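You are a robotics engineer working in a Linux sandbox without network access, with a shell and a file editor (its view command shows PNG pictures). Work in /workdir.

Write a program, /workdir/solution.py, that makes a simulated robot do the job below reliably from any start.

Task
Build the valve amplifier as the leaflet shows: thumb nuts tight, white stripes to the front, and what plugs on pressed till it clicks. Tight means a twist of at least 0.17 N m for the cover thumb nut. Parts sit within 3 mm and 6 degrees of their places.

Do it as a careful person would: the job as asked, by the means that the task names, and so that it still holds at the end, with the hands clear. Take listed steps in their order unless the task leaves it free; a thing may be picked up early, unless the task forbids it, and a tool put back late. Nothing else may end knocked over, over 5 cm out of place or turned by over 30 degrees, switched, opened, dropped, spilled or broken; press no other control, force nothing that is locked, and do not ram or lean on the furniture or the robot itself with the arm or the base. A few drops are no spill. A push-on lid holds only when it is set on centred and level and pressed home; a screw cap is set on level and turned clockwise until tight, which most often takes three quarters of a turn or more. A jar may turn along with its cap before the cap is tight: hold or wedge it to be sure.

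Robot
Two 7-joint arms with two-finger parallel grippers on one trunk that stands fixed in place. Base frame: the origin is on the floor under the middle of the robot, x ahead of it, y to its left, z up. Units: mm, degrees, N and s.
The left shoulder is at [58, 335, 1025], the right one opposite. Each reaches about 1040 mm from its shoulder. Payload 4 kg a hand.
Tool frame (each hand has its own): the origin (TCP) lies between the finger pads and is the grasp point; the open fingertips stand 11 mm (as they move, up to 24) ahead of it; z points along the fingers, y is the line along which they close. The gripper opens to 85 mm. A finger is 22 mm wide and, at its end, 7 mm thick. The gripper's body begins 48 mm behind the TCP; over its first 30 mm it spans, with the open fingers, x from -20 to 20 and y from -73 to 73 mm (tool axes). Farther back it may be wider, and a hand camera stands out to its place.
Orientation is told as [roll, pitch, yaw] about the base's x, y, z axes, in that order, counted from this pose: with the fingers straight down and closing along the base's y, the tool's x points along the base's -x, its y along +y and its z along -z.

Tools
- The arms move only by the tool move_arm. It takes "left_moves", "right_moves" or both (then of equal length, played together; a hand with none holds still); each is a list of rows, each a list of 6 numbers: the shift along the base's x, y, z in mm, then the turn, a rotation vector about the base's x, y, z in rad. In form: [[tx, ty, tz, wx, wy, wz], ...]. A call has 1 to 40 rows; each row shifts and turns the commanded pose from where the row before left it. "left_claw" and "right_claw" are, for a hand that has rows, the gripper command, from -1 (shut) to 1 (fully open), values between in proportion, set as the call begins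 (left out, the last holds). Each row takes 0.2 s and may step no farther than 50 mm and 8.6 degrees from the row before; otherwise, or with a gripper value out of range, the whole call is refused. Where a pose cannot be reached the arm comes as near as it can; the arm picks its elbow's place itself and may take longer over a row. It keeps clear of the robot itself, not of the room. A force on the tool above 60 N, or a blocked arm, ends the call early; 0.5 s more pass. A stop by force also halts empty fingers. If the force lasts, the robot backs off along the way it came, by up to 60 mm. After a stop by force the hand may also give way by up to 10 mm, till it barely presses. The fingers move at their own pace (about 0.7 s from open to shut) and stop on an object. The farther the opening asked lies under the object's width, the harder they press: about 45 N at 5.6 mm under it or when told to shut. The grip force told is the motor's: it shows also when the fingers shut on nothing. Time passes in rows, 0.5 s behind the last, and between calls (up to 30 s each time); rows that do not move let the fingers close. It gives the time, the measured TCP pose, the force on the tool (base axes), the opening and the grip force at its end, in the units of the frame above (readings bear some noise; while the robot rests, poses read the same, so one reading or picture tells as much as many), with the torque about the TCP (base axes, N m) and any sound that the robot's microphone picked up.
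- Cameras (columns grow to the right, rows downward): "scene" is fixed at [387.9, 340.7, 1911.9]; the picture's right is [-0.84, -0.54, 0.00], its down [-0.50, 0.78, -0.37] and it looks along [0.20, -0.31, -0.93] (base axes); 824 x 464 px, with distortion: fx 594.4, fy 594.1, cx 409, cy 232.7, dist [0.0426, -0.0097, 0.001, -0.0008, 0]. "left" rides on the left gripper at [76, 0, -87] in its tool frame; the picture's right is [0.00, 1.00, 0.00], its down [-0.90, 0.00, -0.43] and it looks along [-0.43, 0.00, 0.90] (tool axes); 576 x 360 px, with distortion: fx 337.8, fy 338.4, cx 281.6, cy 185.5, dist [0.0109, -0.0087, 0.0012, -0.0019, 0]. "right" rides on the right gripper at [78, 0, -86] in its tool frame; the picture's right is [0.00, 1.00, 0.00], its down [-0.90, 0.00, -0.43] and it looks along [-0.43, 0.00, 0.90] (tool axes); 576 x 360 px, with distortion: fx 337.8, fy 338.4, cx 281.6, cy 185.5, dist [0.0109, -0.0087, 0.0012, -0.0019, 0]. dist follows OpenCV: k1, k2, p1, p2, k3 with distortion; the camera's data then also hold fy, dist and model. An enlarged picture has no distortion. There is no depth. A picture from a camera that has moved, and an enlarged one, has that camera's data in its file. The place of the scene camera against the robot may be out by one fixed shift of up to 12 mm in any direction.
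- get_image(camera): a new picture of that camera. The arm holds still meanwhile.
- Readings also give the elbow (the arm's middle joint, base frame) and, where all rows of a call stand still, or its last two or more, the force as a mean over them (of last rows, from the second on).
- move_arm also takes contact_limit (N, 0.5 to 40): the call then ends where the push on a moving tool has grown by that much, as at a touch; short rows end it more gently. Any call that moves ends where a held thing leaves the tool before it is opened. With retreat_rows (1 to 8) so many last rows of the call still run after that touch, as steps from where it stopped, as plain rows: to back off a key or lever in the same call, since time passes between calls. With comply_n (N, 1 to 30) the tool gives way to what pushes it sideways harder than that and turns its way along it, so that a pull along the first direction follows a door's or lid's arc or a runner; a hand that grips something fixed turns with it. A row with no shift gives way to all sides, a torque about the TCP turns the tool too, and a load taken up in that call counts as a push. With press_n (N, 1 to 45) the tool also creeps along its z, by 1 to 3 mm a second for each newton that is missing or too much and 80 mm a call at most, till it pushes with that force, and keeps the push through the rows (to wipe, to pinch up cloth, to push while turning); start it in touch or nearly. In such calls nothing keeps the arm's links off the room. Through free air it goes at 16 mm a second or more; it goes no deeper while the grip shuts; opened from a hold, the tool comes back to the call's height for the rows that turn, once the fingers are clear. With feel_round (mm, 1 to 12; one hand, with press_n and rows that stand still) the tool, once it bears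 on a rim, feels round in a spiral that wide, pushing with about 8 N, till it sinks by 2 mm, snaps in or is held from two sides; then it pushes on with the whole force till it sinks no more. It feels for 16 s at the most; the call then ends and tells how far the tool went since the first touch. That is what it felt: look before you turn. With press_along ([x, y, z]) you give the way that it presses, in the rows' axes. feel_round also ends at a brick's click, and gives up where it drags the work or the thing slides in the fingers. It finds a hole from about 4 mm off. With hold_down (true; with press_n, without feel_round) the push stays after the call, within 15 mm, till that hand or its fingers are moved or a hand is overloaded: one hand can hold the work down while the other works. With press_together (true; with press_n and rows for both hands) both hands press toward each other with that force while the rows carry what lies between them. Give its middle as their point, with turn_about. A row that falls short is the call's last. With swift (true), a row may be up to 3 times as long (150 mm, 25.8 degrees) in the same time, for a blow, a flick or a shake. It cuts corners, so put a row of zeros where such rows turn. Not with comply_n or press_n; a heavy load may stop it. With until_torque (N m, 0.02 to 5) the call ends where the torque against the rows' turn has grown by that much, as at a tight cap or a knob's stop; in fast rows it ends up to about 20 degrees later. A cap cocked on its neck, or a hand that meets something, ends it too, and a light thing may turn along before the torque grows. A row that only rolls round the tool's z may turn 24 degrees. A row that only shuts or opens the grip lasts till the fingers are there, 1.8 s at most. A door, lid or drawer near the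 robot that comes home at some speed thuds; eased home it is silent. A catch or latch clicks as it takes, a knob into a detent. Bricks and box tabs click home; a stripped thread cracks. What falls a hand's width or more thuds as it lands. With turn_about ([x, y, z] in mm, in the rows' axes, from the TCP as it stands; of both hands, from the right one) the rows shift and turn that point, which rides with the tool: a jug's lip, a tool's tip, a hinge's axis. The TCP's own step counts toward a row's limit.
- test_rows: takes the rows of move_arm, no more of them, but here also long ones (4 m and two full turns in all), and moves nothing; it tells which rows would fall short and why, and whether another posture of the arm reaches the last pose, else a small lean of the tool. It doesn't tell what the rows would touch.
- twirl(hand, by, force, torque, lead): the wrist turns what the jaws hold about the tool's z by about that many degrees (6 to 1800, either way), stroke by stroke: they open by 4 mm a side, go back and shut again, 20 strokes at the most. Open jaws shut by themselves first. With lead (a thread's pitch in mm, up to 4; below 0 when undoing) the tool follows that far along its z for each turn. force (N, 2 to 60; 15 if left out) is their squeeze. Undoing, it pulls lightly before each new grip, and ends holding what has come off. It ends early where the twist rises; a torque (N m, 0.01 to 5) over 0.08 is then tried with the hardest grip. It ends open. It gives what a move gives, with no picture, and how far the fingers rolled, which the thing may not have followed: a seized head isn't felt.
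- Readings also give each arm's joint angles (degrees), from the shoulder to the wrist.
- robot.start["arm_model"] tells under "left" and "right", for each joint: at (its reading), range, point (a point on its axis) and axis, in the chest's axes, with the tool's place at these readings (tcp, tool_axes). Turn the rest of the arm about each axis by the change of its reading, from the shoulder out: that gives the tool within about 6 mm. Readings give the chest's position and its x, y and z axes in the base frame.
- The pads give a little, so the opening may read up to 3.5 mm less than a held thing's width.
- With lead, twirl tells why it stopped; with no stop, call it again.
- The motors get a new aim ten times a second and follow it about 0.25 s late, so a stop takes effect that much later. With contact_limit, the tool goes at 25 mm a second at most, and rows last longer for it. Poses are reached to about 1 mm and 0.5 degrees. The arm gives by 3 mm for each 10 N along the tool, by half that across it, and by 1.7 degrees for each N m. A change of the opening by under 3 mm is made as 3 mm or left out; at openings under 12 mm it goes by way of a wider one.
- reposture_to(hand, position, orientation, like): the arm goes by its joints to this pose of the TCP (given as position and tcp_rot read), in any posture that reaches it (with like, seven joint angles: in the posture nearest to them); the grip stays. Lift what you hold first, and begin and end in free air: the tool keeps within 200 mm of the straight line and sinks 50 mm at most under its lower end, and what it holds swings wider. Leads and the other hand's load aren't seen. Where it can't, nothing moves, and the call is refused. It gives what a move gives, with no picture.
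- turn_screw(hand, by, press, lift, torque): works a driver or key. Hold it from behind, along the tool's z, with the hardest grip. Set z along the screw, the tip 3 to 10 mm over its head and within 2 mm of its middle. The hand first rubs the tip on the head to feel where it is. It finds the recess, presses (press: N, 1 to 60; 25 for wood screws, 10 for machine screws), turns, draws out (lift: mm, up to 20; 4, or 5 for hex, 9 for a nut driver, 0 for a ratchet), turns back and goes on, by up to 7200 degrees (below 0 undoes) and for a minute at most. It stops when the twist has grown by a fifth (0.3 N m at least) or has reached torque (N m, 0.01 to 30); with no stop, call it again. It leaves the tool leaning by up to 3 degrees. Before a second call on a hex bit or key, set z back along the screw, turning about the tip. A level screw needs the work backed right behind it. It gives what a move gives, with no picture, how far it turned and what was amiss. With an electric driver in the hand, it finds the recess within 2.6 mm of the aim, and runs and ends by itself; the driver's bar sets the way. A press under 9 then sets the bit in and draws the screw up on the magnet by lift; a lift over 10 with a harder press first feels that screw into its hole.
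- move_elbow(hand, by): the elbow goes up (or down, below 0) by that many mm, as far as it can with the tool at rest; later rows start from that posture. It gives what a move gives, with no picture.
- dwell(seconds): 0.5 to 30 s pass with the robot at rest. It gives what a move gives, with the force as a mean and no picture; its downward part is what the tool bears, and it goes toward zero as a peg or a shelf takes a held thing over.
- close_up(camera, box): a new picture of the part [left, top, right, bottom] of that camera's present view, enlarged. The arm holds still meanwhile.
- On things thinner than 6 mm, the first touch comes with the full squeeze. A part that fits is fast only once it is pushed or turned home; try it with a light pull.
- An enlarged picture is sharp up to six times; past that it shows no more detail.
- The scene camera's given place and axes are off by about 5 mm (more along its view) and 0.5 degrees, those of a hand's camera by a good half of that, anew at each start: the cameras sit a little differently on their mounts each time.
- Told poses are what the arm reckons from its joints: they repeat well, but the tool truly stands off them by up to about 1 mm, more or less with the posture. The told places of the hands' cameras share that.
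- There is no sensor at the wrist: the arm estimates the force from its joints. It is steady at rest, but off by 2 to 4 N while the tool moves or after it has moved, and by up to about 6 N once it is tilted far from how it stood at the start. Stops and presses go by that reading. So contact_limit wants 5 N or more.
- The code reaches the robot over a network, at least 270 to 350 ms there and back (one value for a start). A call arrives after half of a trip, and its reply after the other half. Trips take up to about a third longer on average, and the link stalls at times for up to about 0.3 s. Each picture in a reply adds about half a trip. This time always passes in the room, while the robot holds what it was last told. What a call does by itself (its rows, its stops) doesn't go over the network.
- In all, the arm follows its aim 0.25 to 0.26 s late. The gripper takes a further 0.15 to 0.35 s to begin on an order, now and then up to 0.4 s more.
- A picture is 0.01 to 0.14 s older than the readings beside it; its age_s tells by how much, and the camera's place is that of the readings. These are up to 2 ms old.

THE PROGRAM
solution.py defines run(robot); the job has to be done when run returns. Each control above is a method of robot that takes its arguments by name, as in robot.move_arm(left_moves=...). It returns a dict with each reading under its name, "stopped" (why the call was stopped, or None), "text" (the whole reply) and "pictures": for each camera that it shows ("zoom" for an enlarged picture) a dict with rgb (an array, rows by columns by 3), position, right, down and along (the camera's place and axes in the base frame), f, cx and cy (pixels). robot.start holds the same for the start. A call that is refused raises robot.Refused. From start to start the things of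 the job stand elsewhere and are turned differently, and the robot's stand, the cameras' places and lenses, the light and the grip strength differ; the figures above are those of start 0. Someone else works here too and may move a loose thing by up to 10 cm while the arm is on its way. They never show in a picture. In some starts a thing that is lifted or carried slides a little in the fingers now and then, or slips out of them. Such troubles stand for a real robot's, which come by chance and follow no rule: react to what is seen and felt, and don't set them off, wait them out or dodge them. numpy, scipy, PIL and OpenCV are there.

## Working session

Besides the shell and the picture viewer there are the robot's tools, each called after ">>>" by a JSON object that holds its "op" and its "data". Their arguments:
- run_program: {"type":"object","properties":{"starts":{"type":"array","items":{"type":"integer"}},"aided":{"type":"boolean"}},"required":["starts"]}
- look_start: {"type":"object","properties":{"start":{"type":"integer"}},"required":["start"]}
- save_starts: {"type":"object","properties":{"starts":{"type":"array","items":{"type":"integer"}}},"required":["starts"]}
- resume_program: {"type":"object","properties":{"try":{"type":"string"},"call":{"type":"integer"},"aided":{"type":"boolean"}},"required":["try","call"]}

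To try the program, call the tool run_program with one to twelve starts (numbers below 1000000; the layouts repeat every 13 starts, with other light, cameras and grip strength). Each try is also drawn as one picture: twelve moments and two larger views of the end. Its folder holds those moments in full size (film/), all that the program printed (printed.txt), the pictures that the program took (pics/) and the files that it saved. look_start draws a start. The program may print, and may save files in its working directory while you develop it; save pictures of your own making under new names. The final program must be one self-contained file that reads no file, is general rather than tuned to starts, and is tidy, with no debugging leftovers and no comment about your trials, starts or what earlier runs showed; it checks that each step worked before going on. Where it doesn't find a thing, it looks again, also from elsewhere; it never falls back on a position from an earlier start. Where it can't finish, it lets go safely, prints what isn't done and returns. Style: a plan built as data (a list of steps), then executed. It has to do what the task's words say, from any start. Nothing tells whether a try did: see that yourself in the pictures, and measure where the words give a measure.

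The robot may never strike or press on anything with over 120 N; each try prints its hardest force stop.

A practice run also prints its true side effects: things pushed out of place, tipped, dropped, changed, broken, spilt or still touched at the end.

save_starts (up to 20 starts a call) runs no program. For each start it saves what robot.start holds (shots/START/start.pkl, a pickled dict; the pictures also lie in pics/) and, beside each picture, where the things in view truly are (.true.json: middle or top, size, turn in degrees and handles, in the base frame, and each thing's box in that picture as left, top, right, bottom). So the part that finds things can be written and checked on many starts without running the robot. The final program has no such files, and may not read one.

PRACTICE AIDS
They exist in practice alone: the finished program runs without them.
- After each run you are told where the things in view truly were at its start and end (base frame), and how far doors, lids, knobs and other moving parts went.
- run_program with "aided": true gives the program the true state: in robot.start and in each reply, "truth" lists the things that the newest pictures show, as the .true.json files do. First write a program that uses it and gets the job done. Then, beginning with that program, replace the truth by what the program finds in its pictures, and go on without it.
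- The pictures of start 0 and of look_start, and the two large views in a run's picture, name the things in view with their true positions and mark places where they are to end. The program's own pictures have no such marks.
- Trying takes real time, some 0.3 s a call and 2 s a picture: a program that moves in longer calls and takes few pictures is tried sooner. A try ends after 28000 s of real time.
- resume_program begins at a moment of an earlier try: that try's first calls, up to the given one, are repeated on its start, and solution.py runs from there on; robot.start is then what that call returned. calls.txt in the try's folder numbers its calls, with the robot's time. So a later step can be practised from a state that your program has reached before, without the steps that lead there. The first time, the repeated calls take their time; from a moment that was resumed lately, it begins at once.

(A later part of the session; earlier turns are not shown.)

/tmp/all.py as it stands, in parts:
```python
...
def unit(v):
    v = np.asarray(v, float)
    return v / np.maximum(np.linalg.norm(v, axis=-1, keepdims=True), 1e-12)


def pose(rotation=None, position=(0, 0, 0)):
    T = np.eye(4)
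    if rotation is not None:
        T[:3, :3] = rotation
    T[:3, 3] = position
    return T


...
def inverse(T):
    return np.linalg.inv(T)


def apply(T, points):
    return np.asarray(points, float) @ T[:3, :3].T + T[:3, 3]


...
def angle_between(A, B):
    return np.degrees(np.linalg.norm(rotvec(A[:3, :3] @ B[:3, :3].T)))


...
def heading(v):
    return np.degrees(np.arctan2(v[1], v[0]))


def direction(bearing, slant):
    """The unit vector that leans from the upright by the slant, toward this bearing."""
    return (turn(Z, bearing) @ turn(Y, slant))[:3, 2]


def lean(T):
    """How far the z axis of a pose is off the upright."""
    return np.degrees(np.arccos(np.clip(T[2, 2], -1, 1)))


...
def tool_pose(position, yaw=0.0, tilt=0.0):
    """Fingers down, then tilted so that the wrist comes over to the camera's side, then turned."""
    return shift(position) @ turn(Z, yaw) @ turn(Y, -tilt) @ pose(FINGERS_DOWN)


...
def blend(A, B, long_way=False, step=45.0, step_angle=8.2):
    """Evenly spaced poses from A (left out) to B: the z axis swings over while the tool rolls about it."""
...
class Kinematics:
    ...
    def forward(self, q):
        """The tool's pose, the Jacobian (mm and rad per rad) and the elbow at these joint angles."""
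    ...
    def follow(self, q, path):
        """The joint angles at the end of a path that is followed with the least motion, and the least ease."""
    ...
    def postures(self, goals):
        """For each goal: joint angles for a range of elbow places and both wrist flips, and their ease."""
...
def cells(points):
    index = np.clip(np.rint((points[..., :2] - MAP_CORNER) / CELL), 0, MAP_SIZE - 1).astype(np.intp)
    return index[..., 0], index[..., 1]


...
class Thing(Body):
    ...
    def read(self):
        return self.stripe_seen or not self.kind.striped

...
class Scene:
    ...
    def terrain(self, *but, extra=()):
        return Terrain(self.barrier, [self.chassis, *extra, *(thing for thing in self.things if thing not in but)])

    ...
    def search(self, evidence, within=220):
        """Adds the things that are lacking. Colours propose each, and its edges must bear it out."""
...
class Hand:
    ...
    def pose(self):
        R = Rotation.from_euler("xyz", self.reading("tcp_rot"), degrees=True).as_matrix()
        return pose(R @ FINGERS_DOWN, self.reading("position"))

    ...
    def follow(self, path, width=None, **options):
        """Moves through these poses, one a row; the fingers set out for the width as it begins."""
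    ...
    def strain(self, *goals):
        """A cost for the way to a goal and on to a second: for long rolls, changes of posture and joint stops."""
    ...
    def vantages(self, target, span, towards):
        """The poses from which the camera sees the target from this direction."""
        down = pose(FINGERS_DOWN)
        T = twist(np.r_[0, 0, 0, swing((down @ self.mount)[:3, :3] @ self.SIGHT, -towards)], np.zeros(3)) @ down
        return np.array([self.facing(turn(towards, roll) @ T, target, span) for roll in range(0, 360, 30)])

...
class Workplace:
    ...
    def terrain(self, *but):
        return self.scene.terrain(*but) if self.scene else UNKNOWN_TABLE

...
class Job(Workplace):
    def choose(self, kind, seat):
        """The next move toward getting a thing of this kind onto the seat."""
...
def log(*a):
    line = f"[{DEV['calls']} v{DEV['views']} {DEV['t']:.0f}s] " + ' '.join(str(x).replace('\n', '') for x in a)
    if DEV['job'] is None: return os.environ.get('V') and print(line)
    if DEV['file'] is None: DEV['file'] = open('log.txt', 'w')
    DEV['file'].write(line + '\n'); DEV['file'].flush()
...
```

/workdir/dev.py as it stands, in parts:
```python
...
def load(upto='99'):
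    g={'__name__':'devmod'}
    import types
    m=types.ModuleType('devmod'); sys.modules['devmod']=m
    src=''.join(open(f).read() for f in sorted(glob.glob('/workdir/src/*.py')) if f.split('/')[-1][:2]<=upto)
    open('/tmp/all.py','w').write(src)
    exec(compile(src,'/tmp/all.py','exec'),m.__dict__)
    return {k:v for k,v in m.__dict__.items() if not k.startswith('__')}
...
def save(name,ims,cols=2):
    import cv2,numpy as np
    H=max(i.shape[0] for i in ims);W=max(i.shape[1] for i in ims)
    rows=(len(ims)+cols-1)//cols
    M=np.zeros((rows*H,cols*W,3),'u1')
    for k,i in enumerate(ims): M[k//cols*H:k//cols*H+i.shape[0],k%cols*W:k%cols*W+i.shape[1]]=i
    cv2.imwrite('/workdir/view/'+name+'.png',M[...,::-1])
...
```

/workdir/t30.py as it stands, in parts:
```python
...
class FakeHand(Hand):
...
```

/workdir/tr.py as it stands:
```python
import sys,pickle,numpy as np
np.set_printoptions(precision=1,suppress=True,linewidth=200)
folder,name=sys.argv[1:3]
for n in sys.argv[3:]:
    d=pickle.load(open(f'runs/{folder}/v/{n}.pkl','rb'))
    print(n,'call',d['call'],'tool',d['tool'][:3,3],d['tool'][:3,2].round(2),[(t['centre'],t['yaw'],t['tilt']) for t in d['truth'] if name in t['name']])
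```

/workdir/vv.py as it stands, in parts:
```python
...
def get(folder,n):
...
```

```bash
cd /workdir && sed -n 524,590p runs/021_start144/log.txt | grep -v "review False" | cut -c1-230; OMP_NUM_THREADS=1 python3 vv.py runs/021_start144 70 71 72 73; python3 tr.py 021_start144 rect 70 71 72 73 74
```

```text
[364 v68 754s] plan rectifier [735.4 335.1 816.1] 0 left 1.3 margin 9.0 w 36 tilts 10 10 to [687.6 -19.6 822.9] 0 True
[365 v68 762s]     mv l 11 {'_claw': 0.41} at [617.6 386.8 981.9] err [-0.2 -1.6  0.1] 0.3 F [ 0.7 -0.9  0.4] Mz 0.14 w 60.0 q [-25  22  -7 104 -44  33 147] 
[366 v69 762s] review True rectifier 0 [735.4 335.1 816.1] [-0.1  0.4  0.2] 0.82 69 3.0 3.1
[366 v69 762s] stripe 150 True 10 2.0
[366 v69 762s] plan rectifier [735.2 335.5 816.3] 1 left 1.9 margin 9.0 w 36 tilts 9 10 to [687.6 -19.6 822.9] 0 True
[367 v69 768s]     mv l 11 {'_claw': 0.22} at [732.2 336.2 899.2] err [-0.3 -0.3 -0.4] 0.2 F [-0.9  0.4  0.7] Mz 0.11 w 52.0 q [ 12  53  34  57 -33  70  38] 
[368 v70 768s] review True rectifier 0 [735.2 335.5 816.3] [-0.1 -0.5 -0. ] 0.92 69 2.9 2.8
[369 v70 770s]     mv l 1 {} at [731.8 335.7 899.2] err [-0.4 -0.4  0.1] 0.1 F [-0.7  0.1 -0.1] Mz -0.07 w 52.0 q [ 12  52  34  59 -34  68  39] 
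[370 v70 773s]     mv l 8 {'limit': 9} at [731.9 335.1 825.7] err [-0.3 -1.  -0.4] 0.1 F [1.1 0.6 1. ] Mz 0.13 w 52.0 q [ 12  56  31  64 -36  59  42] 
[371 v71 773s] at grasp 0.79 46 3.0 [-0.1  0.2  0.1  0.  -0.1  0. ] hand off [ 0.2  0.2 -0.2]
[372 v71 776s]     mv l 1 {'_claw': -1.0} at [732.4 335.5 826.6] err [ 0.1 -0.5  0.2] 0.1 F [0.9 0.5 0.8] Mz 0.13 w 34.7 q [ 12  56  31  64 -36  59  42] 
[373 v71 777s]     mv l 2 {} at [731.6 335.7 848.5] err [-0.7 -0.3  0.1] 0.1 F [ 0.6 -0.4 -2.3] Mz -0.06 w 34.7 q [ 12  55  32  63 -34  61  41] 
[374 v71 780s]     mv l 11 {} at [687.5  -7.7 904.5] err [1.9 9.9 4.8] 1.8 F [ 0.1 12.4  6.6] Mz -0.01 w 34.7 q [ 37  58  31  41 -29  76  28] 
[375 v71 781s]     mv l 1 {} at [682.6 -32.1 902.2] err [ -3.  -14.5   2.5] 1.5 F [ 1.1 -0.6  7.2] Mz -0.08 w 34.7 q [ 37  59  29  42 -31  75  28] 
[375 v71 781s] 
[375 v71 781s] PRINT   the left hand fell short
[377 v71 785s]     mv l 1 {} at [682.4 -28.  914.4] err [-0.8  2.6 -7.9] 0.4 F [ 1.4  1.1 -0.2] Mz 0.06 w 34.7 q [ 37  58  29  41 -31  76  28] 
[378 v71 786s]     mv l 1 {} at [684.4 -30.6 923.2] err [1.2 0.  0.9] 0.5 F [ 0.6  0.  -0.2] Mz 0.06 w 34.7 q [ 36  58  29  40 -31  77  28] 
[379 v71 789s]     mv l 11 {} at [574.3 337.7 853.8] err [1.2 0.4 0.5] 0.3 F [ 0.3 -0.1  1.5] Mz 0.19 w 34.7 q [ 12  37  27  97 -34  48  77] 
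[380 v72 789s] holder 0.96 65 [-0.   0.1 -0.1]
[380 v72 789s] held 0.4 20 1.88 [[-0.2  0.3 -0. ] [ 0.1 -0.2 -0. ]] 0.58 34 2.08 [[ 0.   0.  -4.4] [ 0.1 -6.3  0. ]]
[380 v72 789s] line up [-1.9  3.6 24. ] 6.0 5.25
[381 v72 791s]   call move_arm {'contact_limit': 9} stopped in row 2 (left hand): the force on the tool changed by as much as was asked; the commanded pose now li ['heard: thud'] [0.5, -0.5, -0.6] 34.7 []
[381 v72 791s]     mv l 2 {'limit': 9} at [573.5 338.3 854.6] err [ 1.5 -0.1  8.6] 2.3 F [ 0.5 -0.5 -0.6] Mz 0.23 w 34.7 q [  8  35  24 100 -37  44  82] 
[382 v72 792s]   call move_arm {'contact_limit': 9} stopped in row 1 (left hand): the force on the tool changed by as much as was asked; the commanded pose now li [] [-0.6, 0.4, -0.2] 34.7 []
[382 v72 792s]     mv l 1 {'limit': 9} at [573.5 337.9 854.4] err [ 1.5 -0.5  8.4] 1.5 F [-0.6  0.4 -0.2] Mz 0.17 w 34.7 q [  7  35  23 101 -38  44  83] 
[382 v72 792s] 
[382 v72 792s] PRINT   the rectifier met something on its way
[384 v72 796s]     mv l 1 {} at [573.6 338.2 874.2] err [ 0.   0.4 -0.1] 0.1 F [ 1.2  0.7 -1.1] Mz 0.03 w 34.7 q [  8  34  24  99 -36  47  80] 
[385 v72 798s]     mv l 6 {} at [732.6 338.2 857.5] err [0.4 0.  0.2] 0.5 F [-0.1  0.  -0.3] Mz 0.17 w 34.7 q [  4  53  24  64 -36  61  71] 
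[386 v73 798s] holder 0.82 50 [-0.1  0.1 -0. ]
[386 v73 798s] held 0.59 37 1.99 [[-0.   0.   0. ] [ 0.1 -0.4  0. ]] 0.26 21 1.81 [[ -0.3  -0.  -12.2] [  0.1  -3.2   0. ]]
[386 v73 798s] line up [ 0.6  0.8 27.7] 0.8 1.07
[387 v73 800s]   call move_arm {'contact_limit': 9} stopped in row 3 (left hand): the force on the tool changed by as much as was asked; the commanded pose now li [] [-0.9, 0.0, 0.0] 34.7 []
[387 v73 800s]     mv l 3 {'limit': 9} at [730.8 338.6 854.5] err [-1.2  0.2  8.5] 0.3 F [-0.9  0.   0. ] Mz 0.17 w 34.7 q [  4  52  23  65 -37  60  72] 
[388 v73 802s]   call move_arm {'contact_limit': 9} stopped in row 1 (left hand): the force on the tool changed by as much as was asked; the commanded pose now li [] [-0.2, 1.6, 0.3] 34.7 []
[388 v73 802s]     mv l 1 {'limit': 9} at [731.1 338.3 854.5] err [-0.9 -0.1  8.5] 0.2 F [-0.2  1.6  0.3] Mz 0.16 w 34.7 q [  4  52  23  65 -36  60  71] 
[388 v73 802s] 
[388 v73 802s] PRINT   the rectifier met something on its way
[390 v73 805s]     mv l 1 {} at [730.8 337.3 874.2] err [-0.2 -0.9 -0.3] 0.2 F [ 1.3  0.5 -0.4] Mz -0.05 w 34.7 q [  4  51  23  64 -36  62  70] 
[390 v73 805s] 
[390 v73 805s] PRINT   a pose is out of the left hand's reach
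[392 v73 809s]     mv l 1 {} at [731.  337.9 893.1] err [ 0.   0.5 -1.3] 0.1 F [ 0.  -0.2 -1.9] Mz 0.03 w 34.7 q [  4  50  23  62 -35  64  69] 
[392 v73 809s] 
[392 v73 809s] PRINT   a pose is out of the left hand's reach
[394 v73 812s]     mv l 1 {} at [731.1 337.5 913.3] err [-0.2 -0.4 -1.4] 0.1 F [ 1.4 -0.5 -1.6] Mz 0.09 w 34.7 q [  4  49  23  60 -34  67  68] 
[394 v73 812s] 
[394 v73 812s] PRINT   a pose is out of the left hand's reach
[396 v73 816s]     mv l 1 {} at [731.1 338.1 933.3] err [-0.1  0.8 -0.6] 0.1 F [ 0.1 -0.5 -1. ] Mz 0.28 w 34.7 q [  4  48  24  58 -33  69  66] 
[397 v73 820s]   call move_arm {'contact_limit': 7} stopped in row 19 (left hand): the force on the tool changed by as much as was asked; the commanded pose now l [] [0.1, 0.2, 1.3] 34.7 []
[397 v73 820s]     mv l 40 {'limit': 7} at [731.3 339.  854.5] err [  0.1   1.7 120.6] 0.1 F [0.1 0.2 1.3] Mz 0.2 w 34.7 q [  3  52  22  65 -36  60  71] 
[398 v73 822s]     mv l 1 {'_claw': 0.13} at [731.1 337.9 854.7] err [-0.2 -1.1  0.2] 0.1 F [0.7 0.  0.5] Mz 0.19 w 48.3 q [  3  52  22  65 -36  59  71] 
[399 v73 824s]     mv l 3 {} at [731.3 338.  914.8] err [ 0.  -1.   0.3] 0.1 F [ 0.4 -0.2 -1.8] Mz -0.07 w 48.3 q [  3  49  23  60 -33  67  67] 
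[400 v73 825s]     mv l 3 {'_claw': 0.41} at [654.6 360.  995.8] err [-1.1 -1.4 -0.2] 0.4 F [ 0.8 -0.3 -1. ] Mz -0.03 w 60.5 q [ 10  29  29  84 -33  54  60] 
[401 v74 825s] searched [('rectifier', array([769., 307., 780.]), 93)]
[401 v74 825s] 
[401 v74 825s] PRINT   no rectifier can be gripped
[401 v74 825s] PRINT FAILED put on rectifier 1
[402 v74 837s] plan power valve [735.8 264.9 809. ] 0 left 0.6 margin 9.0 w 28 tilts 10 10 to [687.3 102.4 822.9] 0 True
70 call 368 tool [732.3 335.9 899.1] [ 0.2 -0.1 -1. ] [([735.0, 335.0, 815.0], -65.0, 0)]
71 call 371 tool [732.3 336.  826.4] [ 0.2 -0.1 -1. ] [([735.0, 335.0, 815.0], -65.0, 0)]
72 call 380 tool [574.1 338.  854.1] [ 0.1 -0.1 -1. ] [([568.0, 344.0, 818.0], -94.0, 27)]
73 call 386 tool [733.1 338.6 857.8] [ 0.2 -0.2 -1. ] [([730.0, 342.0, 821.0], -93.0, 22)]
74 call 401 tool [655.4 360.7 995.9] [ 0.4 -0.1 -0.9] [([766.0, 307.0, 786.0], -144.0, 101)]
```

View /workdir/view/vv.png

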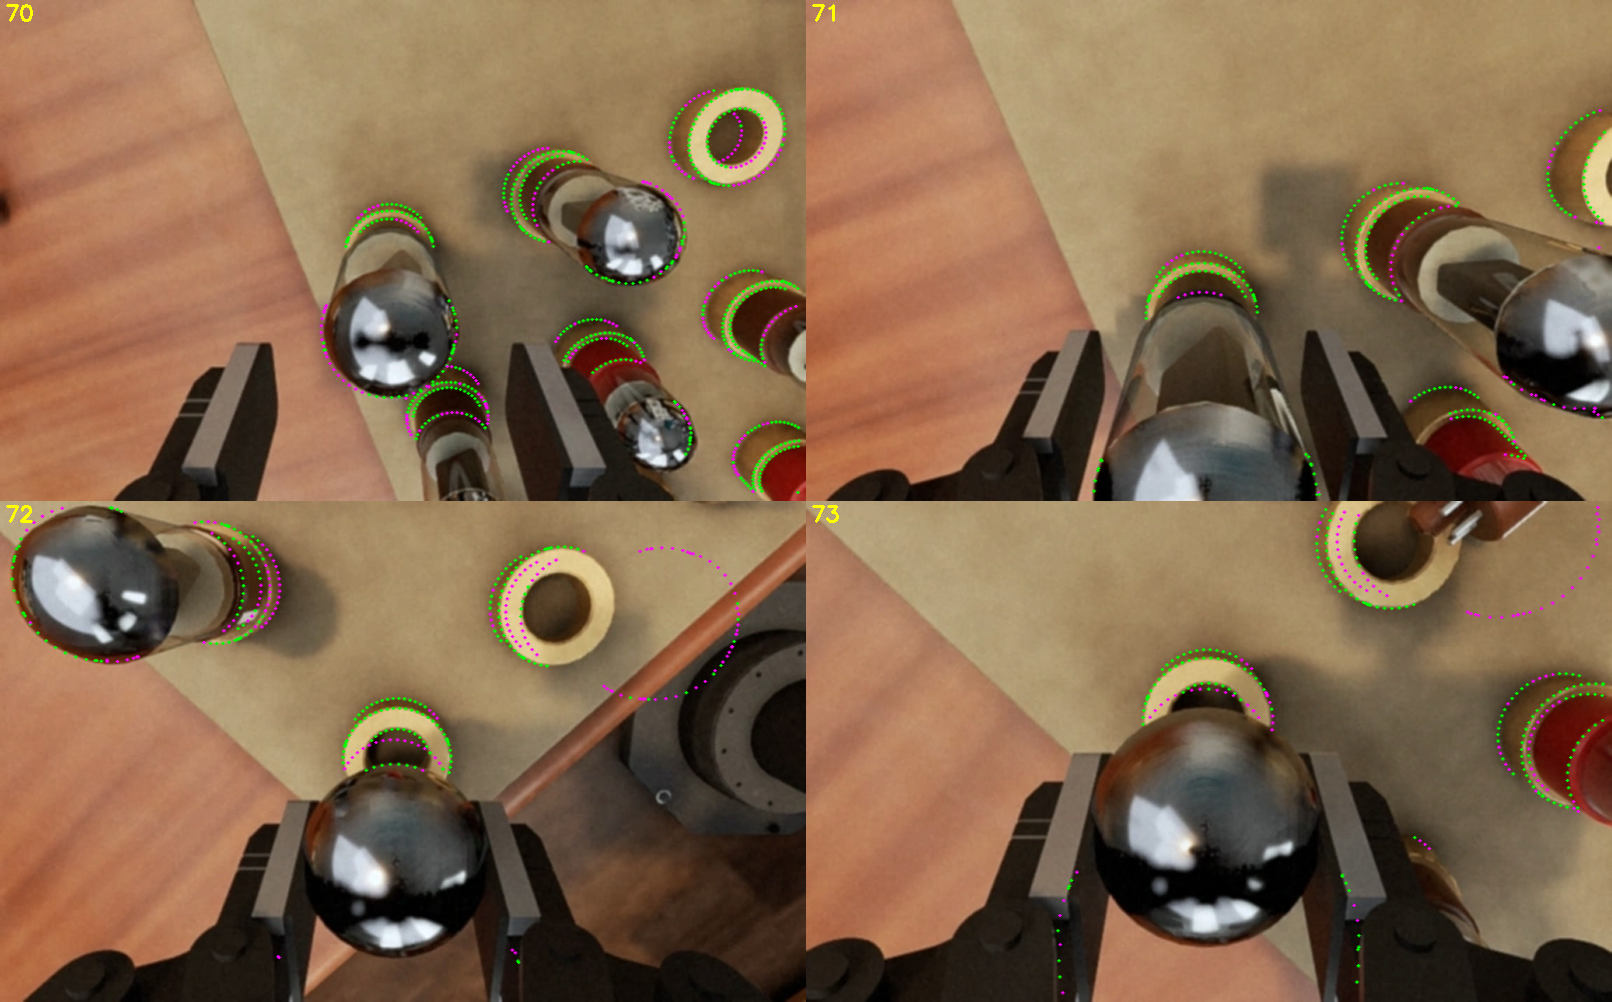

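```bash
cd /workdir && cat t30.py | head -40; cat src/10_geom.py | sed -n 1,98p | grep -E "^def |^[A-Z]" ; cat ed.py; cat both.sh
```

```text
from t18 import *
class FakeHand(Hand):
    def __init__(s,name,start):
        s.name=name; s.side=1 if name=='left' else -1
        s.arm=Kinematics(start['arm_model'][name],pose(np.transpose(start["chest axes"]), start["chest position"]))
        s.aim=tool_pose((400,500*s.side,1080),180,-10); s.parked=False; s.mishaps=[]; s.mount=shift(77,0,-87)
        q,e=s.arm.postures([s.aim]); q=q.reshape(-1,7); e=e.ravel()-abs(q[:,6])/3; s.q=q[e.argmax()]
    @property
    def joints(s): return s.q
def scene(L):
    f=f'data/scene{L}.pkl'
    import os
    if not os.path.exists(f):
        VV,V,ch,tr=aligned(L); S=Scene([Evidence(v) for v in V],ch)
        pickle.dump({k:v for k,v in S.__dict__.items() if isinstance(v,np.ndarray)},open(f,'wb'))
    S=Scene.__new__(Scene); S.__dict__.update(pickle.load(open(f,'rb')))
    F=pickle.load(open(f'data/found{L}.pkl','rb')); S.chassis=Body(CHASSIS,F[-1][1])
    S.things=[Thing(KINDS[m].shape.plain,T,KINDS[m]) for m,T in F[:-1]]
    return S
def tl(T): return f"{np.degrees(np.arccos(min(1,-T[2,2]))):.0f}"
if __name__=='__main__':
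  st=pickle.load(open('shots/1/start.pkl','rb')); H=[FakeHand(n,st) for n in ('left','right')]
  t=time.time(); print({k.name:len(holds_of(k).poses) for k in KINDS.values() if k.seats},time.time()-t)
  for L in map(int,sys.argv[1:]):
    S=scene(L); P=Planner(S,H); rng=np.random.default_rng(L); out=[]; t0=time.time()
    for t in S.things:
        if t.upright and t.kind.period==360:
            t.stripe_seen=True; t.pose=t.pose@turn(Z,(rng.uniform(-40,40) if t.kind.plug else rng.uniform(0,360))-90-heading(t.pose[:3,0]))
    for k in KINDS.values():
        for seat in k.seats:
            place=Place(S.chassis.pose@seat,S.chassis,k.entry,k.gate,k.home)
            for _ in range(6):
                c=sorted([t for t in S.things if t.kind is k and not t.mounted],key=lambda t:not t.upright)
                for t in c:
                    m=P.next_move(t,place)
                    if m.cost<np.inf and m.margin>2: break
                    m2=P.clearing_move(t)
                    if m2.cost<np.inf: m=m2; t=m.thing; out.append('CLEAR'); break
                    if m.cost<np.inf: break
                else: out.append(f'**{k.name} FAIL at {t.middle.round()}**'); t.mounted=True; t.pose=place.pose; break
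X, Y, Z = np.eye(3)
def unit(v):
def pose(rotation=None, position=(0, 0, 0)):
def shift(*offset):
def raised(T, height):
def turn(axis, degrees, about=(0, 0, 0)):
def twist(step, about):
def inverse(T):
def apply(T, points):
def carried(poses, points):
def rotvec(R):
def motion(A, B, about):
def angle_between(A, B):
def distance(A, B):
def wrap(degrees, period=360):
def heading(v):
def direction(bearing, slant):
def lean(T):
def sub(f,a,b,n=1):
    import glob
    f=glob.glob(f'/workdir/src/{f}*')[0]
    s=open(f).read(); assert s.count(a)>=1,(f,a); assert n==0 or s.count(a)==n,(f,a,s.count(a)); open(f,'w').write(s.replace(a,b))
def between(f,a,b,new):
    import glob
    f=glob.glob(f'/workdir/src/{f}*')[0]
    s=open(f).read(); i=s.index(a); j=s.index(b,i); open(f,'w').write(s[:i]+new+s[j:])
#!/bin/bash
export OMP_NUM_THREADS=1; cd /workdir
python3 $1 0 1 2 3 4 5 6 > /tmp/a.txt 2>&1 & python3 $1 7 8 9 10 11 12 > /tmp/b.txt 2>&1; wait; cat /tmp/a.txt /tmp/b.txt
```

```bash
cd /workdir && cat > t64.py <<'EOF'
from t30 import *
import re,glob
st=pickle.load(open('shots/1/start.pkl','rb')); H={n[0]:FakeHand(n,st) for n in ('left','right')}
for h in H.values(): h.mount=pose(np.array([[0,1,0],[-.9,0,-.43],[-.43,0,.9]]).T/np.array([1,.99745,.99745]),(77,0,-87))
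print(H['l'].arm.limits.T)
ev=[]
for f in sorted(glob.glob('runs/021*/log.txt')):
    seq={'l':[],'r':[]}
    for l in open(f):
        m=re.search(r' mv (\w) .* at \[(.*?)\].* q \[(.*?)\]',l)
        if m: seq[m[1]].append((np.array(m[2].split(),float),np.array(m[3].split(),float)))
    for n,s in seq.items():
        for i in range(1,len(s)-1):
            if np.linalg.norm(s[i][0]-[400,500*H[n].side,1080])<8 and s[i-1][0][2]<1150 and s[i+1][0][2]<1150: ev.append((n,s[i-1][1],s[i+1][1]))
print(len(ev))
def go(h,q,B):
    A=h.arm.forward(q)[0]
    for lw in (False,True):
        r,e=h.arm.follow(q,blend(A,B,lw))
        if e>5: return r,lw*1
    P,E=h.arm.postures([B]); return P.reshape(-1,7)[E.argmax()],2
def trial(choose):
    out=[];tilts=[]
    for n,q0,q1 in ev:
        h=H[n]; h.q=q0; h.aim=h.arm.forward(q0)[0]
        T=choose(h); q,a=go(h,q0,T); _,b=go(h,q,h.arm.forward(q1)[0]); out.append((a,b)); tilts.append((180-lean(T),T[0,3],abs(T[1,3]),T[2,3],h.arm.postures([T])[1].max()))
    out=np.array(out); return [np.bincount(out[:,k],minlength=3).tolist() for k in (0,1)],np.array(tilts).min(0),np.array(tilts).max(0)
print('old',*trial(lambda h:tool_pose((400,500*h.side,1080),180,-10)))
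for b,s,span in ((120,62,600),(110,62,600),(130,62,600),(120,66,600)):
    def ch(h):
        P=h.vantages(np.array([690,0,860.]),span,direction(b*h.side,s)); P=P[P[:,2,2]<-0.5]
        return min(P,key=lambda T:h.strain(T)+angle_between(h.aim,T)/60)
    print(b,s,span,*trial(ch))
    def ch(h):
        P=h.vantages(np.array([690,0,860.]),span,direction(b*h.side,s)); return P[P[:,2,2].argmin()]
    print('  fixed',*trial(ch))
EOF
OMP_NUM_THREADS=1 python3 t64.py 2>&1 | cut -c1-200
```

```text
[[-175. -126. -175.    2. -175. -117. -175.]
 [ 175.  126.  175.  145.  175.  117.  175.]]
127
old [[112, 15, 0], [126, 1, 0]] [  10.   400.   500.  1080.    46.7] [  10.    400.    500.   1080.     46.71]
120 62 600 [[100, 24, 3], [114, 4, 9]] [  47.37  433.84  346.69 1110.68   22.92] [  57.29  514.32  387.28 1138.72   46.41]
  fixed [[98, 28, 1], [120, 6, 1]] [  47.37  477.23  355.   1138.72   46.39] [  47.37  477.23  355.   1138.72   46.41]
110 62 600 [[100, 17, 10], [110, 9, 8]] [  47.23  502.85  382.96 1114.74   17.48] [  55.93  587.4   416.6  1139.09   52.33]
  fixed [[69, 17, 41], [113, 6, 8]] [  47.23  550.11  389.26 1139.09   39.  ] [  47.23  550.11  389.26 1139.09   39.01]
130 62 600 [[104, 21, 2], [115, 9, 3]] [  47.7   390.18  298.34 1106.08   16.93] [  58.81  451.23  362.51 1137.84   41.36]
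  fixed [[91, 32, 4], [111, 15, 1]] [  47.7   433.04  325.2  1137.84   36.57] [  47.7   433.04  325.2  1137.84   36.58]
120 66 600 [[96, 27, 4], [112, 5, 10]] [  51.39  443.84  362.   1091.23   28.71] [  57.54  505.54  401.85 1109.11   50.18]
  fixed [[95, 28, 4], [120, 5, 2]] [  51.39  467.55  370.73 1109.11   40.81] [  51.39  467.55  370.73 1109.11   40.83]
```

```bash
cd /workdir && python3 - <<'EOF'
s=open('t64.py').read()
s=s[:s.index("for b,s,span in")]+'''
for pos,yaw,tilt in [((400,500,1130),60,50),((400,500,1080),60,50),((400,500,1080),60,55),((420,500,1120),60,48),((380,480,1120),55,48),((450,520,1120),65,48)]:
    f=lambda h:tool_pose(np.array(pos)*[1,h.side,1],-yaw*h.side,tilt)
    r=trial(f); h=H['l']; C=f(h)@h.mount
    print(pos,yaw,tilt,r[0],r[1][-1],[(lambda p:(p[:2]/p[2]).round(2).tolist())(apply(inverse(C),q)) for q in ([690,0,860],[690,160,960],[690,-160,960],[690,160,820],[575,-335,800],[735,-335,800],[655,-420,900])], round(np.degrees(np.arcsin(unit(C[:3,3]-[690,0,860])[2]))))
'''
open('t64.py','w').write(s)
EOF
OMP_NUM_THREADS=1 python3 t64.py 2>&1 | cut -c1-260 | tail -6
```

```text
(400, 500, 1130) 60 50 [[65, 16, 46], [118, 6, 3]] 37.293730029795825 [[0.0, -0.12], [0.14, -0.04], [-0.09, 0.05], [0.13, -0.26], [-0.27, -0.09], [-0.12, -0.06], [-0.22, 0.04]] 21
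(400, 500, 1080) 60 50 [[65, 17, 45], [118, 6, 3]] 43.450099811540326 [[0.0, -0.05], [0.14, 0.05], [-0.09, 0.11], [0.13, -0.18], [-0.28, -0.04], [-0.12, -0.02], [-0.23, 0.08]] 17
(400, 500, 1080) 60 55 [[65, 17, 45], [118, 5, 4]] 44.20736338870654 [[0.0, -0.13], [0.14, -0.03], [-0.09, 0.04], [0.14, -0.26], [-0.28, -0.12], [-0.12, -0.09], [-0.23, 0.01]] 17
(420, 500, 1120) 60 48 [[65, 17, 45], [119, 6, 2]] 38.70696116302622 [[-0.02, -0.08], [0.11, 0.0], [-0.12, 0.09], [0.1, -0.22], [-0.29, -0.05], [-0.14, -0.02], [-0.24, 0.08]] 21
(380, 480, 1120) 55 48 [[72, 18, 37], [117, 6, 4]] 43.76814405003927 [[-0.03, -0.08], [0.12, 0.01], [-0.14, 0.09], [0.11, -0.21], [-0.32, -0.06], [-0.17, -0.03], [-0.28, 0.07]] 21
(450, 520, 1120) 65 48 [[50, 16, 61], [116, 5, 6]] 31.934480505702084 [[-0.0, -0.07], [0.12, -0.0], [-0.08, 0.1], [0.11, -0.22], [-0.25, -0.04], [-0.1, -0.02], [-0.2, 0.08]] 21
```

```bash
cd /workdir && python3 - <<'EOF'
s=open('t64.py').read()
s=s[:s.index("for pos,yaw,tilt in")]+'''
ev=ev[::3]
for pos,yaw,tilt in [((x,y,z),round(np.degrees(np.arctan2(y,690-x)))+dy,t) for x,y in ((400,400),(350,400),(400,330),(450,430),(330,330)) for z,t in ((1150,46),(1200,42)) for dy in (0,-12)]:
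    f=lambda h:tool_pose(np.array(pos)*[1,h.side,1],-yaw*h.side,tilt)
    r=trial(f); h=H['l']; C=f(h)@h.mount
    print(pos,yaw,tilt,r[0],round(r[1][-1]),[(lambda p:(p[:2]/p[2]).round(2).tolist())(apply(inverse(C),q)) for q in ([690,0,860],[690,160,820],[575,-335,800])], round(np.degrees(np.arcsin(unit(C[:3,3]-[690,0,860])[2]))))
'''
s=s.replace("print('old'","#")
open('t64.py','w').write(s)
EOF
OMP_NUM_THREADS=1 python3 t64.py 2>&1 | cut -c1-200 | tail -20
```

```text
(400, 400, 1150) 54 46 [[31, 12, 0], [40, 2, 1]] 43 [[-0.0, -0.13], [0.17, -0.29], [-0.33, -0.09]] 26
(400, 400, 1150) 42 46 [[29, 13, 1], [38, 4, 1]] 36 [[-0.16, -0.14], [0.03, -0.28], [-0.53, -0.13]] 26
(400, 400, 1200) 54 42 [[31, 12, 0], [40, 2, 1]] 40 [[-0.0, -0.13], [0.16, -0.3], [-0.32, -0.08]] 30
(400, 400, 1200) 42 42 [[30, 13, 0], [38, 4, 1]] 47 [[-0.15, -0.14], [0.03, -0.29], [-0.51, -0.12]] 30
(350, 400, 1150) 50 46 [[30, 12, 1], [40, 2, 1]] 37 [[0.0, -0.11], [0.18, -0.26], [-0.34, -0.08]] 25
(350, 400, 1150) 38 46 [[28, 14, 1], [37, 4, 2]] 31 [[-0.15, -0.12], [0.03, -0.24], [-0.54, -0.12]] 25
(350, 400, 1200) 50 42 [[30, 12, 1], [40, 2, 1]] 40 [[0.0, -0.11], [0.17, -0.26], [-0.33, -0.07]] 29
(350, 400, 1200) 38 42 [[26, 15, 2], [38, 4, 1]] 37 [[-0.15, -0.12], [0.03, -0.25], [-0.52, -0.11]] 29
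(400, 330, 1150) 49 46 [[31, 12, 0], [40, 2, 1]] 34 [[0.0, -0.17], [0.21, -0.35], [-0.38, -0.13]] 28
(400, 330, 1150) 37 46 [[30, 12, 1], [38, 4, 1]] 29 [[-0.15, -0.17], [0.07, -0.33], [-0.58, -0.18]] 28
(400, 330, 1200) 49 42 [[31, 12, 0], [40, 2, 1]] 45 [[0.0, -0.18], [0.19, -0.36], [-0.36, -0.12]] 32
(400, 330, 1200) 37 42 [[30, 12, 1], [37, 5, 1]] 32 [[-0.14, -0.18], [0.07, -0.34], [-0.56, -0.17]] 33
(450, 430, 1150) 61 46 [[23, 7, 13], [41, 2, 0]] 43 [[0.0, -0.13], [0.14, -0.31], [-0.29, -0.08]] 26
(450, 430, 1150) 49 46 [[31, 12, 0], [40, 2, 1]] 48 [[-0.15, -0.14], [0.01, -0.3], [-0.48, -0.11]] 26
(450, 430, 1200) 61 42 [[17, 8, 18], [40, 1, 2]] 33 [[0.0, -0.14], [0.14, -0.32], [-0.28, -0.06]] 30
(450, 430, 1200) 49 42 [[31, 11, 1], [40, 2, 1]] 42 [[-0.15, -0.14], [0.01, -0.31], [-0.47, -0.1]] 30
(330, 330, 1150) 43 46 [[29, 13, 1], [36, 5, 2]] 26 [[0.01, -0.13], [0.21, -0.28], [-0.39, -0.12]] 26
(330, 330, 1150) 31 46 [[27, 13, 3], [30, 11, 2]] 23 [[-0.15, -0.14], [0.07, -0.26], [-0.59, -0.17]] 26
(330, 330, 1200) 43 42 [[26, 14, 3], [35, 7, 1]] 32 [[0.01, -0.14], [0.2, -0.29], [-0.38, -0.11]] 30
(330, 330, 1200) 31 42 [[24, 15, 4], [28, 13, 2]] 21 [[-0.14, -0.15], [0.06, -0.27], [-0.57, -0.16]] 30
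```

```bash
cd /workdir && python3 - <<'EOF'
s=open('t64.py').read()
i=s.index("for pos,yaw,tilt in"); j=s.index("\n",i)
s=s[:i]+"for pos,yaw,tilt in [((380,480,1150),52,47),((380,480,1150),48,47),((380,480,1130),50,47),((400,480,1130),50,47)]:"+s[j:]
s=s.replace("ev=ev[::3]","")
open('t64.py','w').write(s)
EOF
OMP_NUM_THREADS=1 python3 t64.py 2>&1 | cut -c1-200 | tail -4; cat src/20_shape.py | sed -n 1,75p
```

```text
(380, 480, 1150) 52 47 [[71, 17, 39], [118, 7, 2]] 42 [[-0.07, -0.1], [0.07, -0.24], [-0.37, -0.08]] 23
(380, 480, 1150) 48 47 [[91, 26, 10], [117, 8, 2]] 45 [[-0.12, -0.1], [0.03, -0.23], [-0.44, -0.09]] 23
(380, 480, 1130) 50 47 [[89, 24, 14], [118, 7, 2]] 45 [[-0.1, -0.08], [0.05, -0.21], [-0.4, -0.06]] 22
(400, 480, 1130) 50 47 [[89, 22, 16], [118, 7, 2]] 47 [[-0.12, -0.08], [0.03, -0.22], [-0.43, -0.07]] 22


# ---------------------------------------------------------------------------
# Shapes: turned profiles, boxes and painted marks
# ---------------------------------------------------------------------------

# How each material may look, the commonest look first (then in shade or in glare): its colour in an
# evenly exposed picture, and how much its brightness and its two hues vary.
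LOOKS = {
    "mat": [(168, 143, 103, .13, .025, .03), (110, 92, 66, .22, .03, .035), (56, 46, 33, .3, .04, .05)],
    "table": [(165, 94, 60, .16, .05, .04), (190, 133, 99, .13, .07, .04), (100, 56, 38, .3, .07, .05)],
    "plate": [(218, 207, 156, .1, .025, .045), (170, 153, 102, .2, .03, .04)],
    "wall": [(159, 147, 97, .23, .03, .045)],
    "cheek": [(115, 80, 54, .25, .05, .045)],
    "china": [(238, 238, 225, .1, .03, .035)],
    "china side": [(186, 178, 149, .16, .035, .065)],
    "hole": [(24, 23, 17, .47, .14, .14)],
    "groove": [(85, 80, 72, .35, .035, .035), (168, 168, 157, .22, .03, .03)],
    "mark": [(205, 110, 100, .2, .15, .05)],
    "iron": [(76, 69, 59, .27, .05, .09), (154, 63, 15, .2, .1, .12)],
    "steel": [(172, 167, 146, .25, .045, .09)],
    "green top": [(76, 106, 91, .13, .065, .03), (130, 155, 140, .22, .05, .03)],
    "green": [(46, 64, 52, .22, .1, .04)],
    "brass": [(174, 139, 57, .17, .04, .07), (230, 220, 170, .12, .04, .12)],
    "brass side": [(100, 67, 23, .22, .06, .12)],
    "orange": [(211, 131, 62, .18, .09, .1), (108, 41, 9, .25, .1, .1), (48, 12, 3, .25, .12, .08)],
    "black": [(44, 36, 26, .32, .06, .1), (56, 53, 50, .38, .04, .04)],
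    "stripe": [(215, 212, 200, .2, .05, .06)],
    "blue": [(62, 102, 172, .23, .11, .1), (121, 134, 166, .27, .08, .1), (45, 68, 84, .2, .12, .1)],
    "lid": [(224, 227, 221, .13, .04, .05), (112, 106, 97, .25, .04, .04)],
    "red": [(142, 44, 29, .25, .16, .08)],
    "brown": [(78, 45, 24, .3, .07, .07)],
    "glass": [(100, 94, 82, .38, .04, .05), (95, 62, 42, .3, .15, .06), (45, 37, 24, .2, .05, .07)],
    "mirror": [(120, 122, 121, .42, .035, .035), (62, 50, 40, .32, .09, .08), (195, 190, 170, .1, .03, .04)],
    "wood top": [(228, 209, 157, .11, .03, .045)],
    "wood": [(139, 109, 68, .26, .04, .045)],
    "bore": [(85, 62, 32, .33, .05, .06)],
    "gloss": [(47, 44, 41, .15, .035, .03), (125, 105, 85, .4, .08, .1)],
    "pins": [(91, 83, 73, .45, .06, .06)],
    "finger": [(45, 44, 44, .5, .06, .06)],
    "rubber": [(30, 29, 29, .3, .06, .06)],
    "pad": [(140, 135, 135, .3, .06, .06)],
}
MATERIAL = {name: index for index, name in enumerate(LOOKS)}
PALETTE = np.float32([looks[0][:3] for looks in LOOKS.values()])
SHINY = np.array([name in ("steel", "mirror", "glass", "finger", "lid", "gloss", "pins") for name in LOOKS])
DOUBT = np.float32([0.4 if name == "glass" else 3.5 - 2 * shiny for name, shiny in zip(LOOKS, SHINY)])  # from one pixel


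class Shape:
    """A solid in its own frame, which can be traced by rays and gives its edges.

    lathes: ((x, y), profile); a profile is r, z, material, r, z, ... and runs upward on the outside.
    boxes: (low corner, high corner, side material, top material).
    marks: thin boxes of paint, as (low corner, high corner, material).
    """

    def __init__(self, lathes=(), boxes=(), marks=()):
        self.lathes, self.boxes, self.marks = list(lathes), list(boxes), list(marks)
        bands = [(*centre, *profile[i:i + 2], *profile[i + 3:i + 5], MATERIAL[profile[i + 2]])
                 for centre, profile in self.lathes for i in range(0, len(profile) - 2, 3)]
        self.bands = np.array(bands, float).reshape(-1, 7)
        blocks = self.boxes + [(low, high, paint, paint) for low, high, paint in self.marks]
        self.blocks = np.array([(*low, *high, MATERIAL[side], MATERIAL[top])
                                for low, high, side, top in blocks], float).reshape(-1, 8)
        x, y, r0, z0, r1, z1, _ = self.bands.T
        r = np.maximum(r0, r1)
        self.low = np.vstack([np.c_[x - r, y - r, np.minimum(z0, z1)], self.blocks[:, :3]]).min(0)
        self.high = np.vstack([np.c_[x + r, y + r, np.maximum(z0, z1)], self.blocks[:, 3:6]]).max(0)
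        self.middle = (self.low + self.high) / 2
        self.radius = np.linalg.norm(self.high - self.low) / 2
        lows, highs = self.blocks[:, :3], self.blocks[:, 3:6]
        self.bounds = np.vstack([np.c_[x, y, (z0 + z1) / 2, np.hypot(r, (z1 - z0) / 2)],  # a ball round each piece
                                 np.c_[(lows + highs) / 2, np.linalg.norm(highs - lows, axis=1) / 2]])
        self.drums = self._drums()
```

```bash
cd /workdir && python3 - <<'EOF'
s=open('t64.py').read()
i=s.index("for pos,yaw,tilt in"); j=s.index("\n",i)
s=s[:i]+"for pos,yaw,tilt in [((400,420,1170),50,45),((380,420,1170),50,45),((400,440,1170),48,45)]:"+s[j:]
open('t64.py','w').write(s)
EOF
OMP_NUM_THREADS=1 python3 t64.py 2>&1 | cut -c1-200 | tail -3; grep -n "def fit_held" src/54_look.py; grep -c witness src/*.py
```

```text
(400, 420, 1170) 50 45 [[96, 30, 1], [117, 7, 3]] 46 [[-0.07, -0.13], [0.09, -0.29], [-0.4, -0.1]] 27
(380, 420, 1170) 50 45 [[95, 30, 2], [117, 7, 3]] 45 [[-0.05, -0.12], [0.12, -0.27], [-0.37, -0.09]] 26
(400, 440, 1170) 48 45 [[95, 30, 2], [117, 7, 3]] 47 [[-0.11, -0.12], [0.05, -0.27], [-0.44, -0.1]] 26
149:def fit_held(view, thing, others):
src/10_geom.py:0
src/20_shape.py:0
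src/30_parts.py:0
src/40_view.py:0
src/50_arm.py:0
src/52_room.py:0
src/53_find.py:0
src/54_look.py:0
src/55_hand.py:0
src/57_plan.py:0
src/60_work.py:0
src/62_job.py:0
src/90_dev.py:0
```

```bash
cd /workdir && for s in 143 147 148; do echo "== $s"; grep -nE "PRINT" runs/021_start$s/log.txt | grep -v "done:" | cut -c1-120 | awk '!s[$2$5$6$7]++' | head -8; done; grep -h " stroke " runs/021_start14[3458]/log.txt | awk '{print $5,$6,$7}' | awk '{printf "%s/%s ", $2,$3} $3>0.25 {printf "<<%s ", $1}' | cut -c1-1800
```

```text
== 143
298:[215 v39 492s] PRINT   no fuse carrier can be gripped
309:[220 v39 540s] PRINT FAILED put on fuse carrier 1
== 147
48:[40 v17 110s] PRINT   the cover is no longer between the fingers
61:[50 v19 133s] PRINT   reposture_to was refused: it found no way there; nothing moved
1045:[604 v142 1287s] PRINT   the power valve could not be made out
1156:[633 v156 1425s] PRINT   the power valve could not be made out
1367:[726 v183 1702s] PRINT   no power valve can be gripped
1380:[732 v183 1718s] PRINT FAILED put on power valve 4
== 148
415:[296 v49 657s] PRINT   no capacitor can be gripped
428:[302 v49 697s] PRINT FAILED put on capacitor 2
933:[567 v131 1148s] PRINT   the chassis was not where it had been
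1069:[644 v150 1272s] PRINT   the knob is not between the fingers as it was
0.02/0.02 -0.01/0.0 0.0/0.02 0.13/0.02 0.04/0.02 0.07/0.0 0.04/0.01 0.09/-0.12 0.03/0.02 0.03/0.03 0.07/0.0 0.06/-0.02 0.07/0.05 0.5/0.51 <<142 0.52/0.41 <<11 0.06/0.01 0.26/-0.01 0.16/0.05 0.15/0.03 0.01/-0.16 0.15/0.05 0.04/0.01 0.58/0.6 <<163 0.69/0.6 <<39 0.1/0.17 0.11/0.1 0.17/0.06 -0.04/-0.18 0.06/-0.02 -0.06/-0.25 0.14/0.02 0.22/0.07 0.05/0.0 0.11/0.05 0.11/0.01 0.16/0.06 -0.02/0.01 0.18/0.09 0.21/0.14 0.06/-0.11 -0.02/-0.03 0.16/0.08 0.01/-0.11 0.48/0.42 <<67 0.62/0.45 <<32 -0.18/0.05 -0.19/-0.03 -0.18/0.06 -0.2/0.01 -0.17/0.0 -0.24/-0.03 -0.12/0.03 -0.23/-0.11 -0.15/0.02 -0.12/0.03 -0.12/-0.01 -0.14/0.08 -0.15/0.06 0.0/0.1 -0.2/-0.04 -0.14/-0.02 0.51/0.4 <<39 0.51/0.48 <<42 -0.06/-0.02 0.01/0.05 -0.05/-0.01 -0.06/0.06 0.15/0.17 0.01/0.12 -0.15/0.04 -0.02/0.14 0.02/0.05 -0.01/-0.04 -0.05/-0.11 -0.15/0.01 -0.18/-0.12 -0.09/-0.02 0.03/0.15 0.24/0.31 <<125 0.27/0.51 <<66 -0.12/-0.06 -0.17/-0.13 0.15/0.01 -0.11/0.0 -0.12/-0.02 -0.12/-0.1 -0.14/-0.04 -0.09/-0.01 -0.07/0.08 -0.1/-0.05 -0.17/-0.03 -0.23/0.0 -0.06/0.05 -0.18/-0.03 -0.14/0.0 0.15/0.27 <<135 0.72/0.69 <<38 0.07/0.03 -0.08/0.04 -0.16/-0.03 -0.2/0.04 -0.1/0.02 -0.13/0.03 -0.32/-0.09 -0.14/0.06 0.04/0.17 -0.05/-0.02 -0.2/-0.08 -0.12/0.06 -0.21/0.05 0.11/0.22 -0.17/0.15 -0.12/-0.03 0.51/0.68 <<45 -0.18/-0.03 0.45/0.5 <<8 0.49/0.65 <<7 0.07/0.06 0.02/-0.12 0.03/0.02 -0.14/-0.14 0.12/0.05 0.01/-0.02 0.13/0.06 -0.03/0.01 -0.09/-0.03 0.0/-0.03 0.14/0.05 -0.06/0.05 0.14/0.03 0.07/-0.01 0.05/0.05 0.43/0.31 <<135 0.71/0.54 <<24 
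```

```bash
cd /workdir && cat > t65.py <<'EOF'
from vv import *
import t30
st=pickle.load(open('shots/1/start.pkl','rb')); H=[t30.FakeHand(n,st) for n in ('left','right')]
ims=[]
for f,n,name in (('143',39,'fuse carrier'),('147',183,'power valve'),('148',49,'capacitor')):
    v,S,held,d=get('runs/021_start'+f,n)
    for t in S.things:
        if t.kind.name==name and not t.mounted:
            print(f,name,t.middle,round(lean(t.pose)),heading(t.pose[:3,2]),[(x['centre'],x['yaw'],x['tilt']) for x in d['truth'] if np.linalg.norm(np.array(x['centre'])-t.middle)<25])
            T=S.terrain(); c=np.array(cells(t.middle)); m=np.maximum(T.things,T.ground)[c[0]-45:c[0]+45,c[1]-45:c[1]+45]
            im=cv2.applyColorMap(np.clip((m-745)*3,0,255).astype('u1'),cv2.COLORMAP_TURBO)[::-1,::-1,::-1]
            ims.append(cv2.resize(im,(450,450),interpolation=cv2.INTER_NEAREST))
from PIL import Image
Image.fromarray(np.hstack(ims)).save('view/t65.png')
EOF
OMP_NUM_THREADS=1 python3 t65.py 2>&1 | cut -c1-200; sed -n 285,298p runs/021_start143/log.txt | grep -v "review False" | cut -c1-170;  sed -n 395,415p runs/021_start148/log.txt | grep -v "review False" | cut -c1-170
```

```text
143 fuse carrier [ 692.   -308.    768.96] 90 -90.00000000000001 [([695.0, -309.0, 770.0], -1.0, 90)]
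147 power valve [660.14 157.56 776.88] 89 177.3400507498161 [([660.0, 157.0, 776.0], -90.0, 92)]
148 capacitor [587.44 303.16 777.62] 89 21.403403685837297 [([588.0, 304.0, 776.0], -67.0, 91)]
[209 v38 483s] held 0.88 82 3.9 [[-0.2  0.3 -0.2] [-0.  -0.1  0.6]] 0.82 77 3.93 [[ 0.6  0.4 -1.4] [ 0.  -2.5  0.6]]
[209 v38 483s] line up [-1.  -0.2 14.4] 0.9 1.32
[210 v38 485s]     mv r 3 {'limit': 9} at [ 692.4 -317.5  794.4] err [ 0.2 -0.  -0.2] 0.2 F [-1.7  1.   0.7] Mz 0.12 w 17.8 q [ 10  58  19  61 -18  63 -82] 
[211 v38 487s]     mv r 4 {'limit': 7} at [ 693.1 -317.6  790.9] err [ 0.9 -0.1  4.3] 0.3 F [-3.5  0.8  6.5] Mz 0.12 w 17.8 q [ 10  58  19  61 -18  63 -82] 
[211 v38 487s] lowered 0.3
[212 v38 488s]     mv r 1 {'_claw': -0.2} at [ 693.  -317.6  790.9] err [ 0.8 -0.1  4.3] 0.2 F [-1.2  0.3  1.3] Mz 0.11 w 33.9 q [ 10  58  19  61 -18  63 -82] 
[213 v38 490s]     mv r 2 {} at [ 692.3 -318.   815.6] err [ 0.1 -0.5 -0.4] 0.2 F [-2.3  1.   1.8] Mz 0.15 w 33.9 q [ 10  56  20  60 -17  66 -82] 
[213 v38 490s] plan fuse carrier [ 692. -308.  769.] 90 right 15.9 margin 9.0 w 18 tilts 30 60 to [695.9 -69.  833.5] 0 True
[214 v38 492s]     mv r 4 {'_claw': -0.2} at [ 692.1 -332.7  818.2] err [ 0.1  1.  -0.1] 0.2 F [-2.2  1.7  2.2] Mz -0.12 w 33.9 q [-13  61   4  55 -34  75 -63] 
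[215 v39 492s] review True fuse carrier 90 [ 692. -308.  769.] [ 3.  -8.6 -0. ] 0.45 28 1.6 1.9
[215 v39 492s] searched [('fuse carrier', array([ 696., -315.,  777.]), 180)]
[215 v39 492s] 
[215 v39 492s] PRINT   no fuse carrier can be gripped
[287 v47 645s] lowered 2.1
[288 v47 647s]   call move_arm {'press_n': 28, 'press_along': [0, 0, -1]} None [] [-2.1, 2.4, 17.6] 29.9 []
[288 v47 647s]     mv l 3 {'ess_n': 28, 'along': [0, 0, -1]} at [757.8  35.7 888. ] err [ 1.7 -0.7  2.8] 0.9 F [-2.1  2.4 17.6] Mz -0.02 w 29.9 q [ 26  58  21  47 -31  61
[289 v47 648s]   call move_arm {'press_n': 37, 'press_along': [0, 0, -1]} None ['heard: snap'] [-11.0, 6.3, 30.5] 29.9 []
[289 v47 648s]     mv l 3 {'ess_n': 37, 'along': [0, 0, -1]} at [756.8  36.  883.8] err [-1.   0.3 -4.2] 0.5 F [-11.    6.3  30.5] Mz -0.13 w 29.9 q [ 26  57  20  49 -31 
[290 v47 650s]   call move_arm {'press_n': 6, 'press_along': [0, 0, -1]} None [] [0.3, 1.6, 9.5] 29.9 []
[290 v47 650s]     mv l 3 {'ess_n': 6, 'along': [0, 0, -1]} at [756.9  35.8 883.8] err [ 0.1 -0.2  0. ] 0.6 F [0.3 1.6 9.5] Mz -0.15 w 29.9 q [ 26  58  21  48 -31  60  39
[291 v47 652s]     mv l 1 {'_claw': 0.08} at [756.8  35.9 883.6] err [-0.1  0.1 -0.2] 0.1 F [ 1.4  1.  -0.1] Mz -0.07 w 46.4 q [ 26  58  20  48 -31  60  39] 
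[292 v47 653s]     mv l 2 {} at [755.5  37.3 912.4] err [ -1.4   1.5 -10. ] 1.0 F [ 3.3  0.2 -1.2] Mz -0.25 w 46.4 q [ 26  57  21  44 -29  66  36] 
[293 v47 654s]     mv l 1 {} at [757.1  35.3 921.8] err [ 0.2 -0.5 -0.6] 0.0 F [ 2.8  1.2 -3.1] Mz -0.21 w 46.4 q [ 26  56  21  44 -29  65  37] 
[294 v48 654s] chassis 0.79 136 [ 0.1 -0.3 -0.4 -0.   0.  -0. ]
[294 v48 654s] stripe 0 False 0 0.0
[294 v48 654s] check capacitor False 0.87 124 [0.3 0.2 1.1] 0.7 0.0
[295 v48 657s]     mv l 8 {'_claw': 0.41} at [677.   81.5 973.2] err [ 0.   1.1 -0.1] 0.4 F [ 2.8  0.3 -2.8] Mz -0.1 w 60.5 q [ 25  31   8  89 -18  27  88] 
[296 v49 657s] chassis 0.8 236 [-0.7 -0.  -0.7 -0.   0.  -0. ]
[296 v49 657s] stripe 168 True 10 0.0
[296 v49 657s] check capacitor True 0.94 177 [ 0.2 -0.5  1.9] 0.6 0.2
[296 v49 657s] PRINT done: put on capacitor 1
[296 v49 657s] == done; next: put on capacitor 2 cpu 69 real 2190
[296 v49 657s] 
[296 v49 657s] PRINT   no capacitor can be gripped
```

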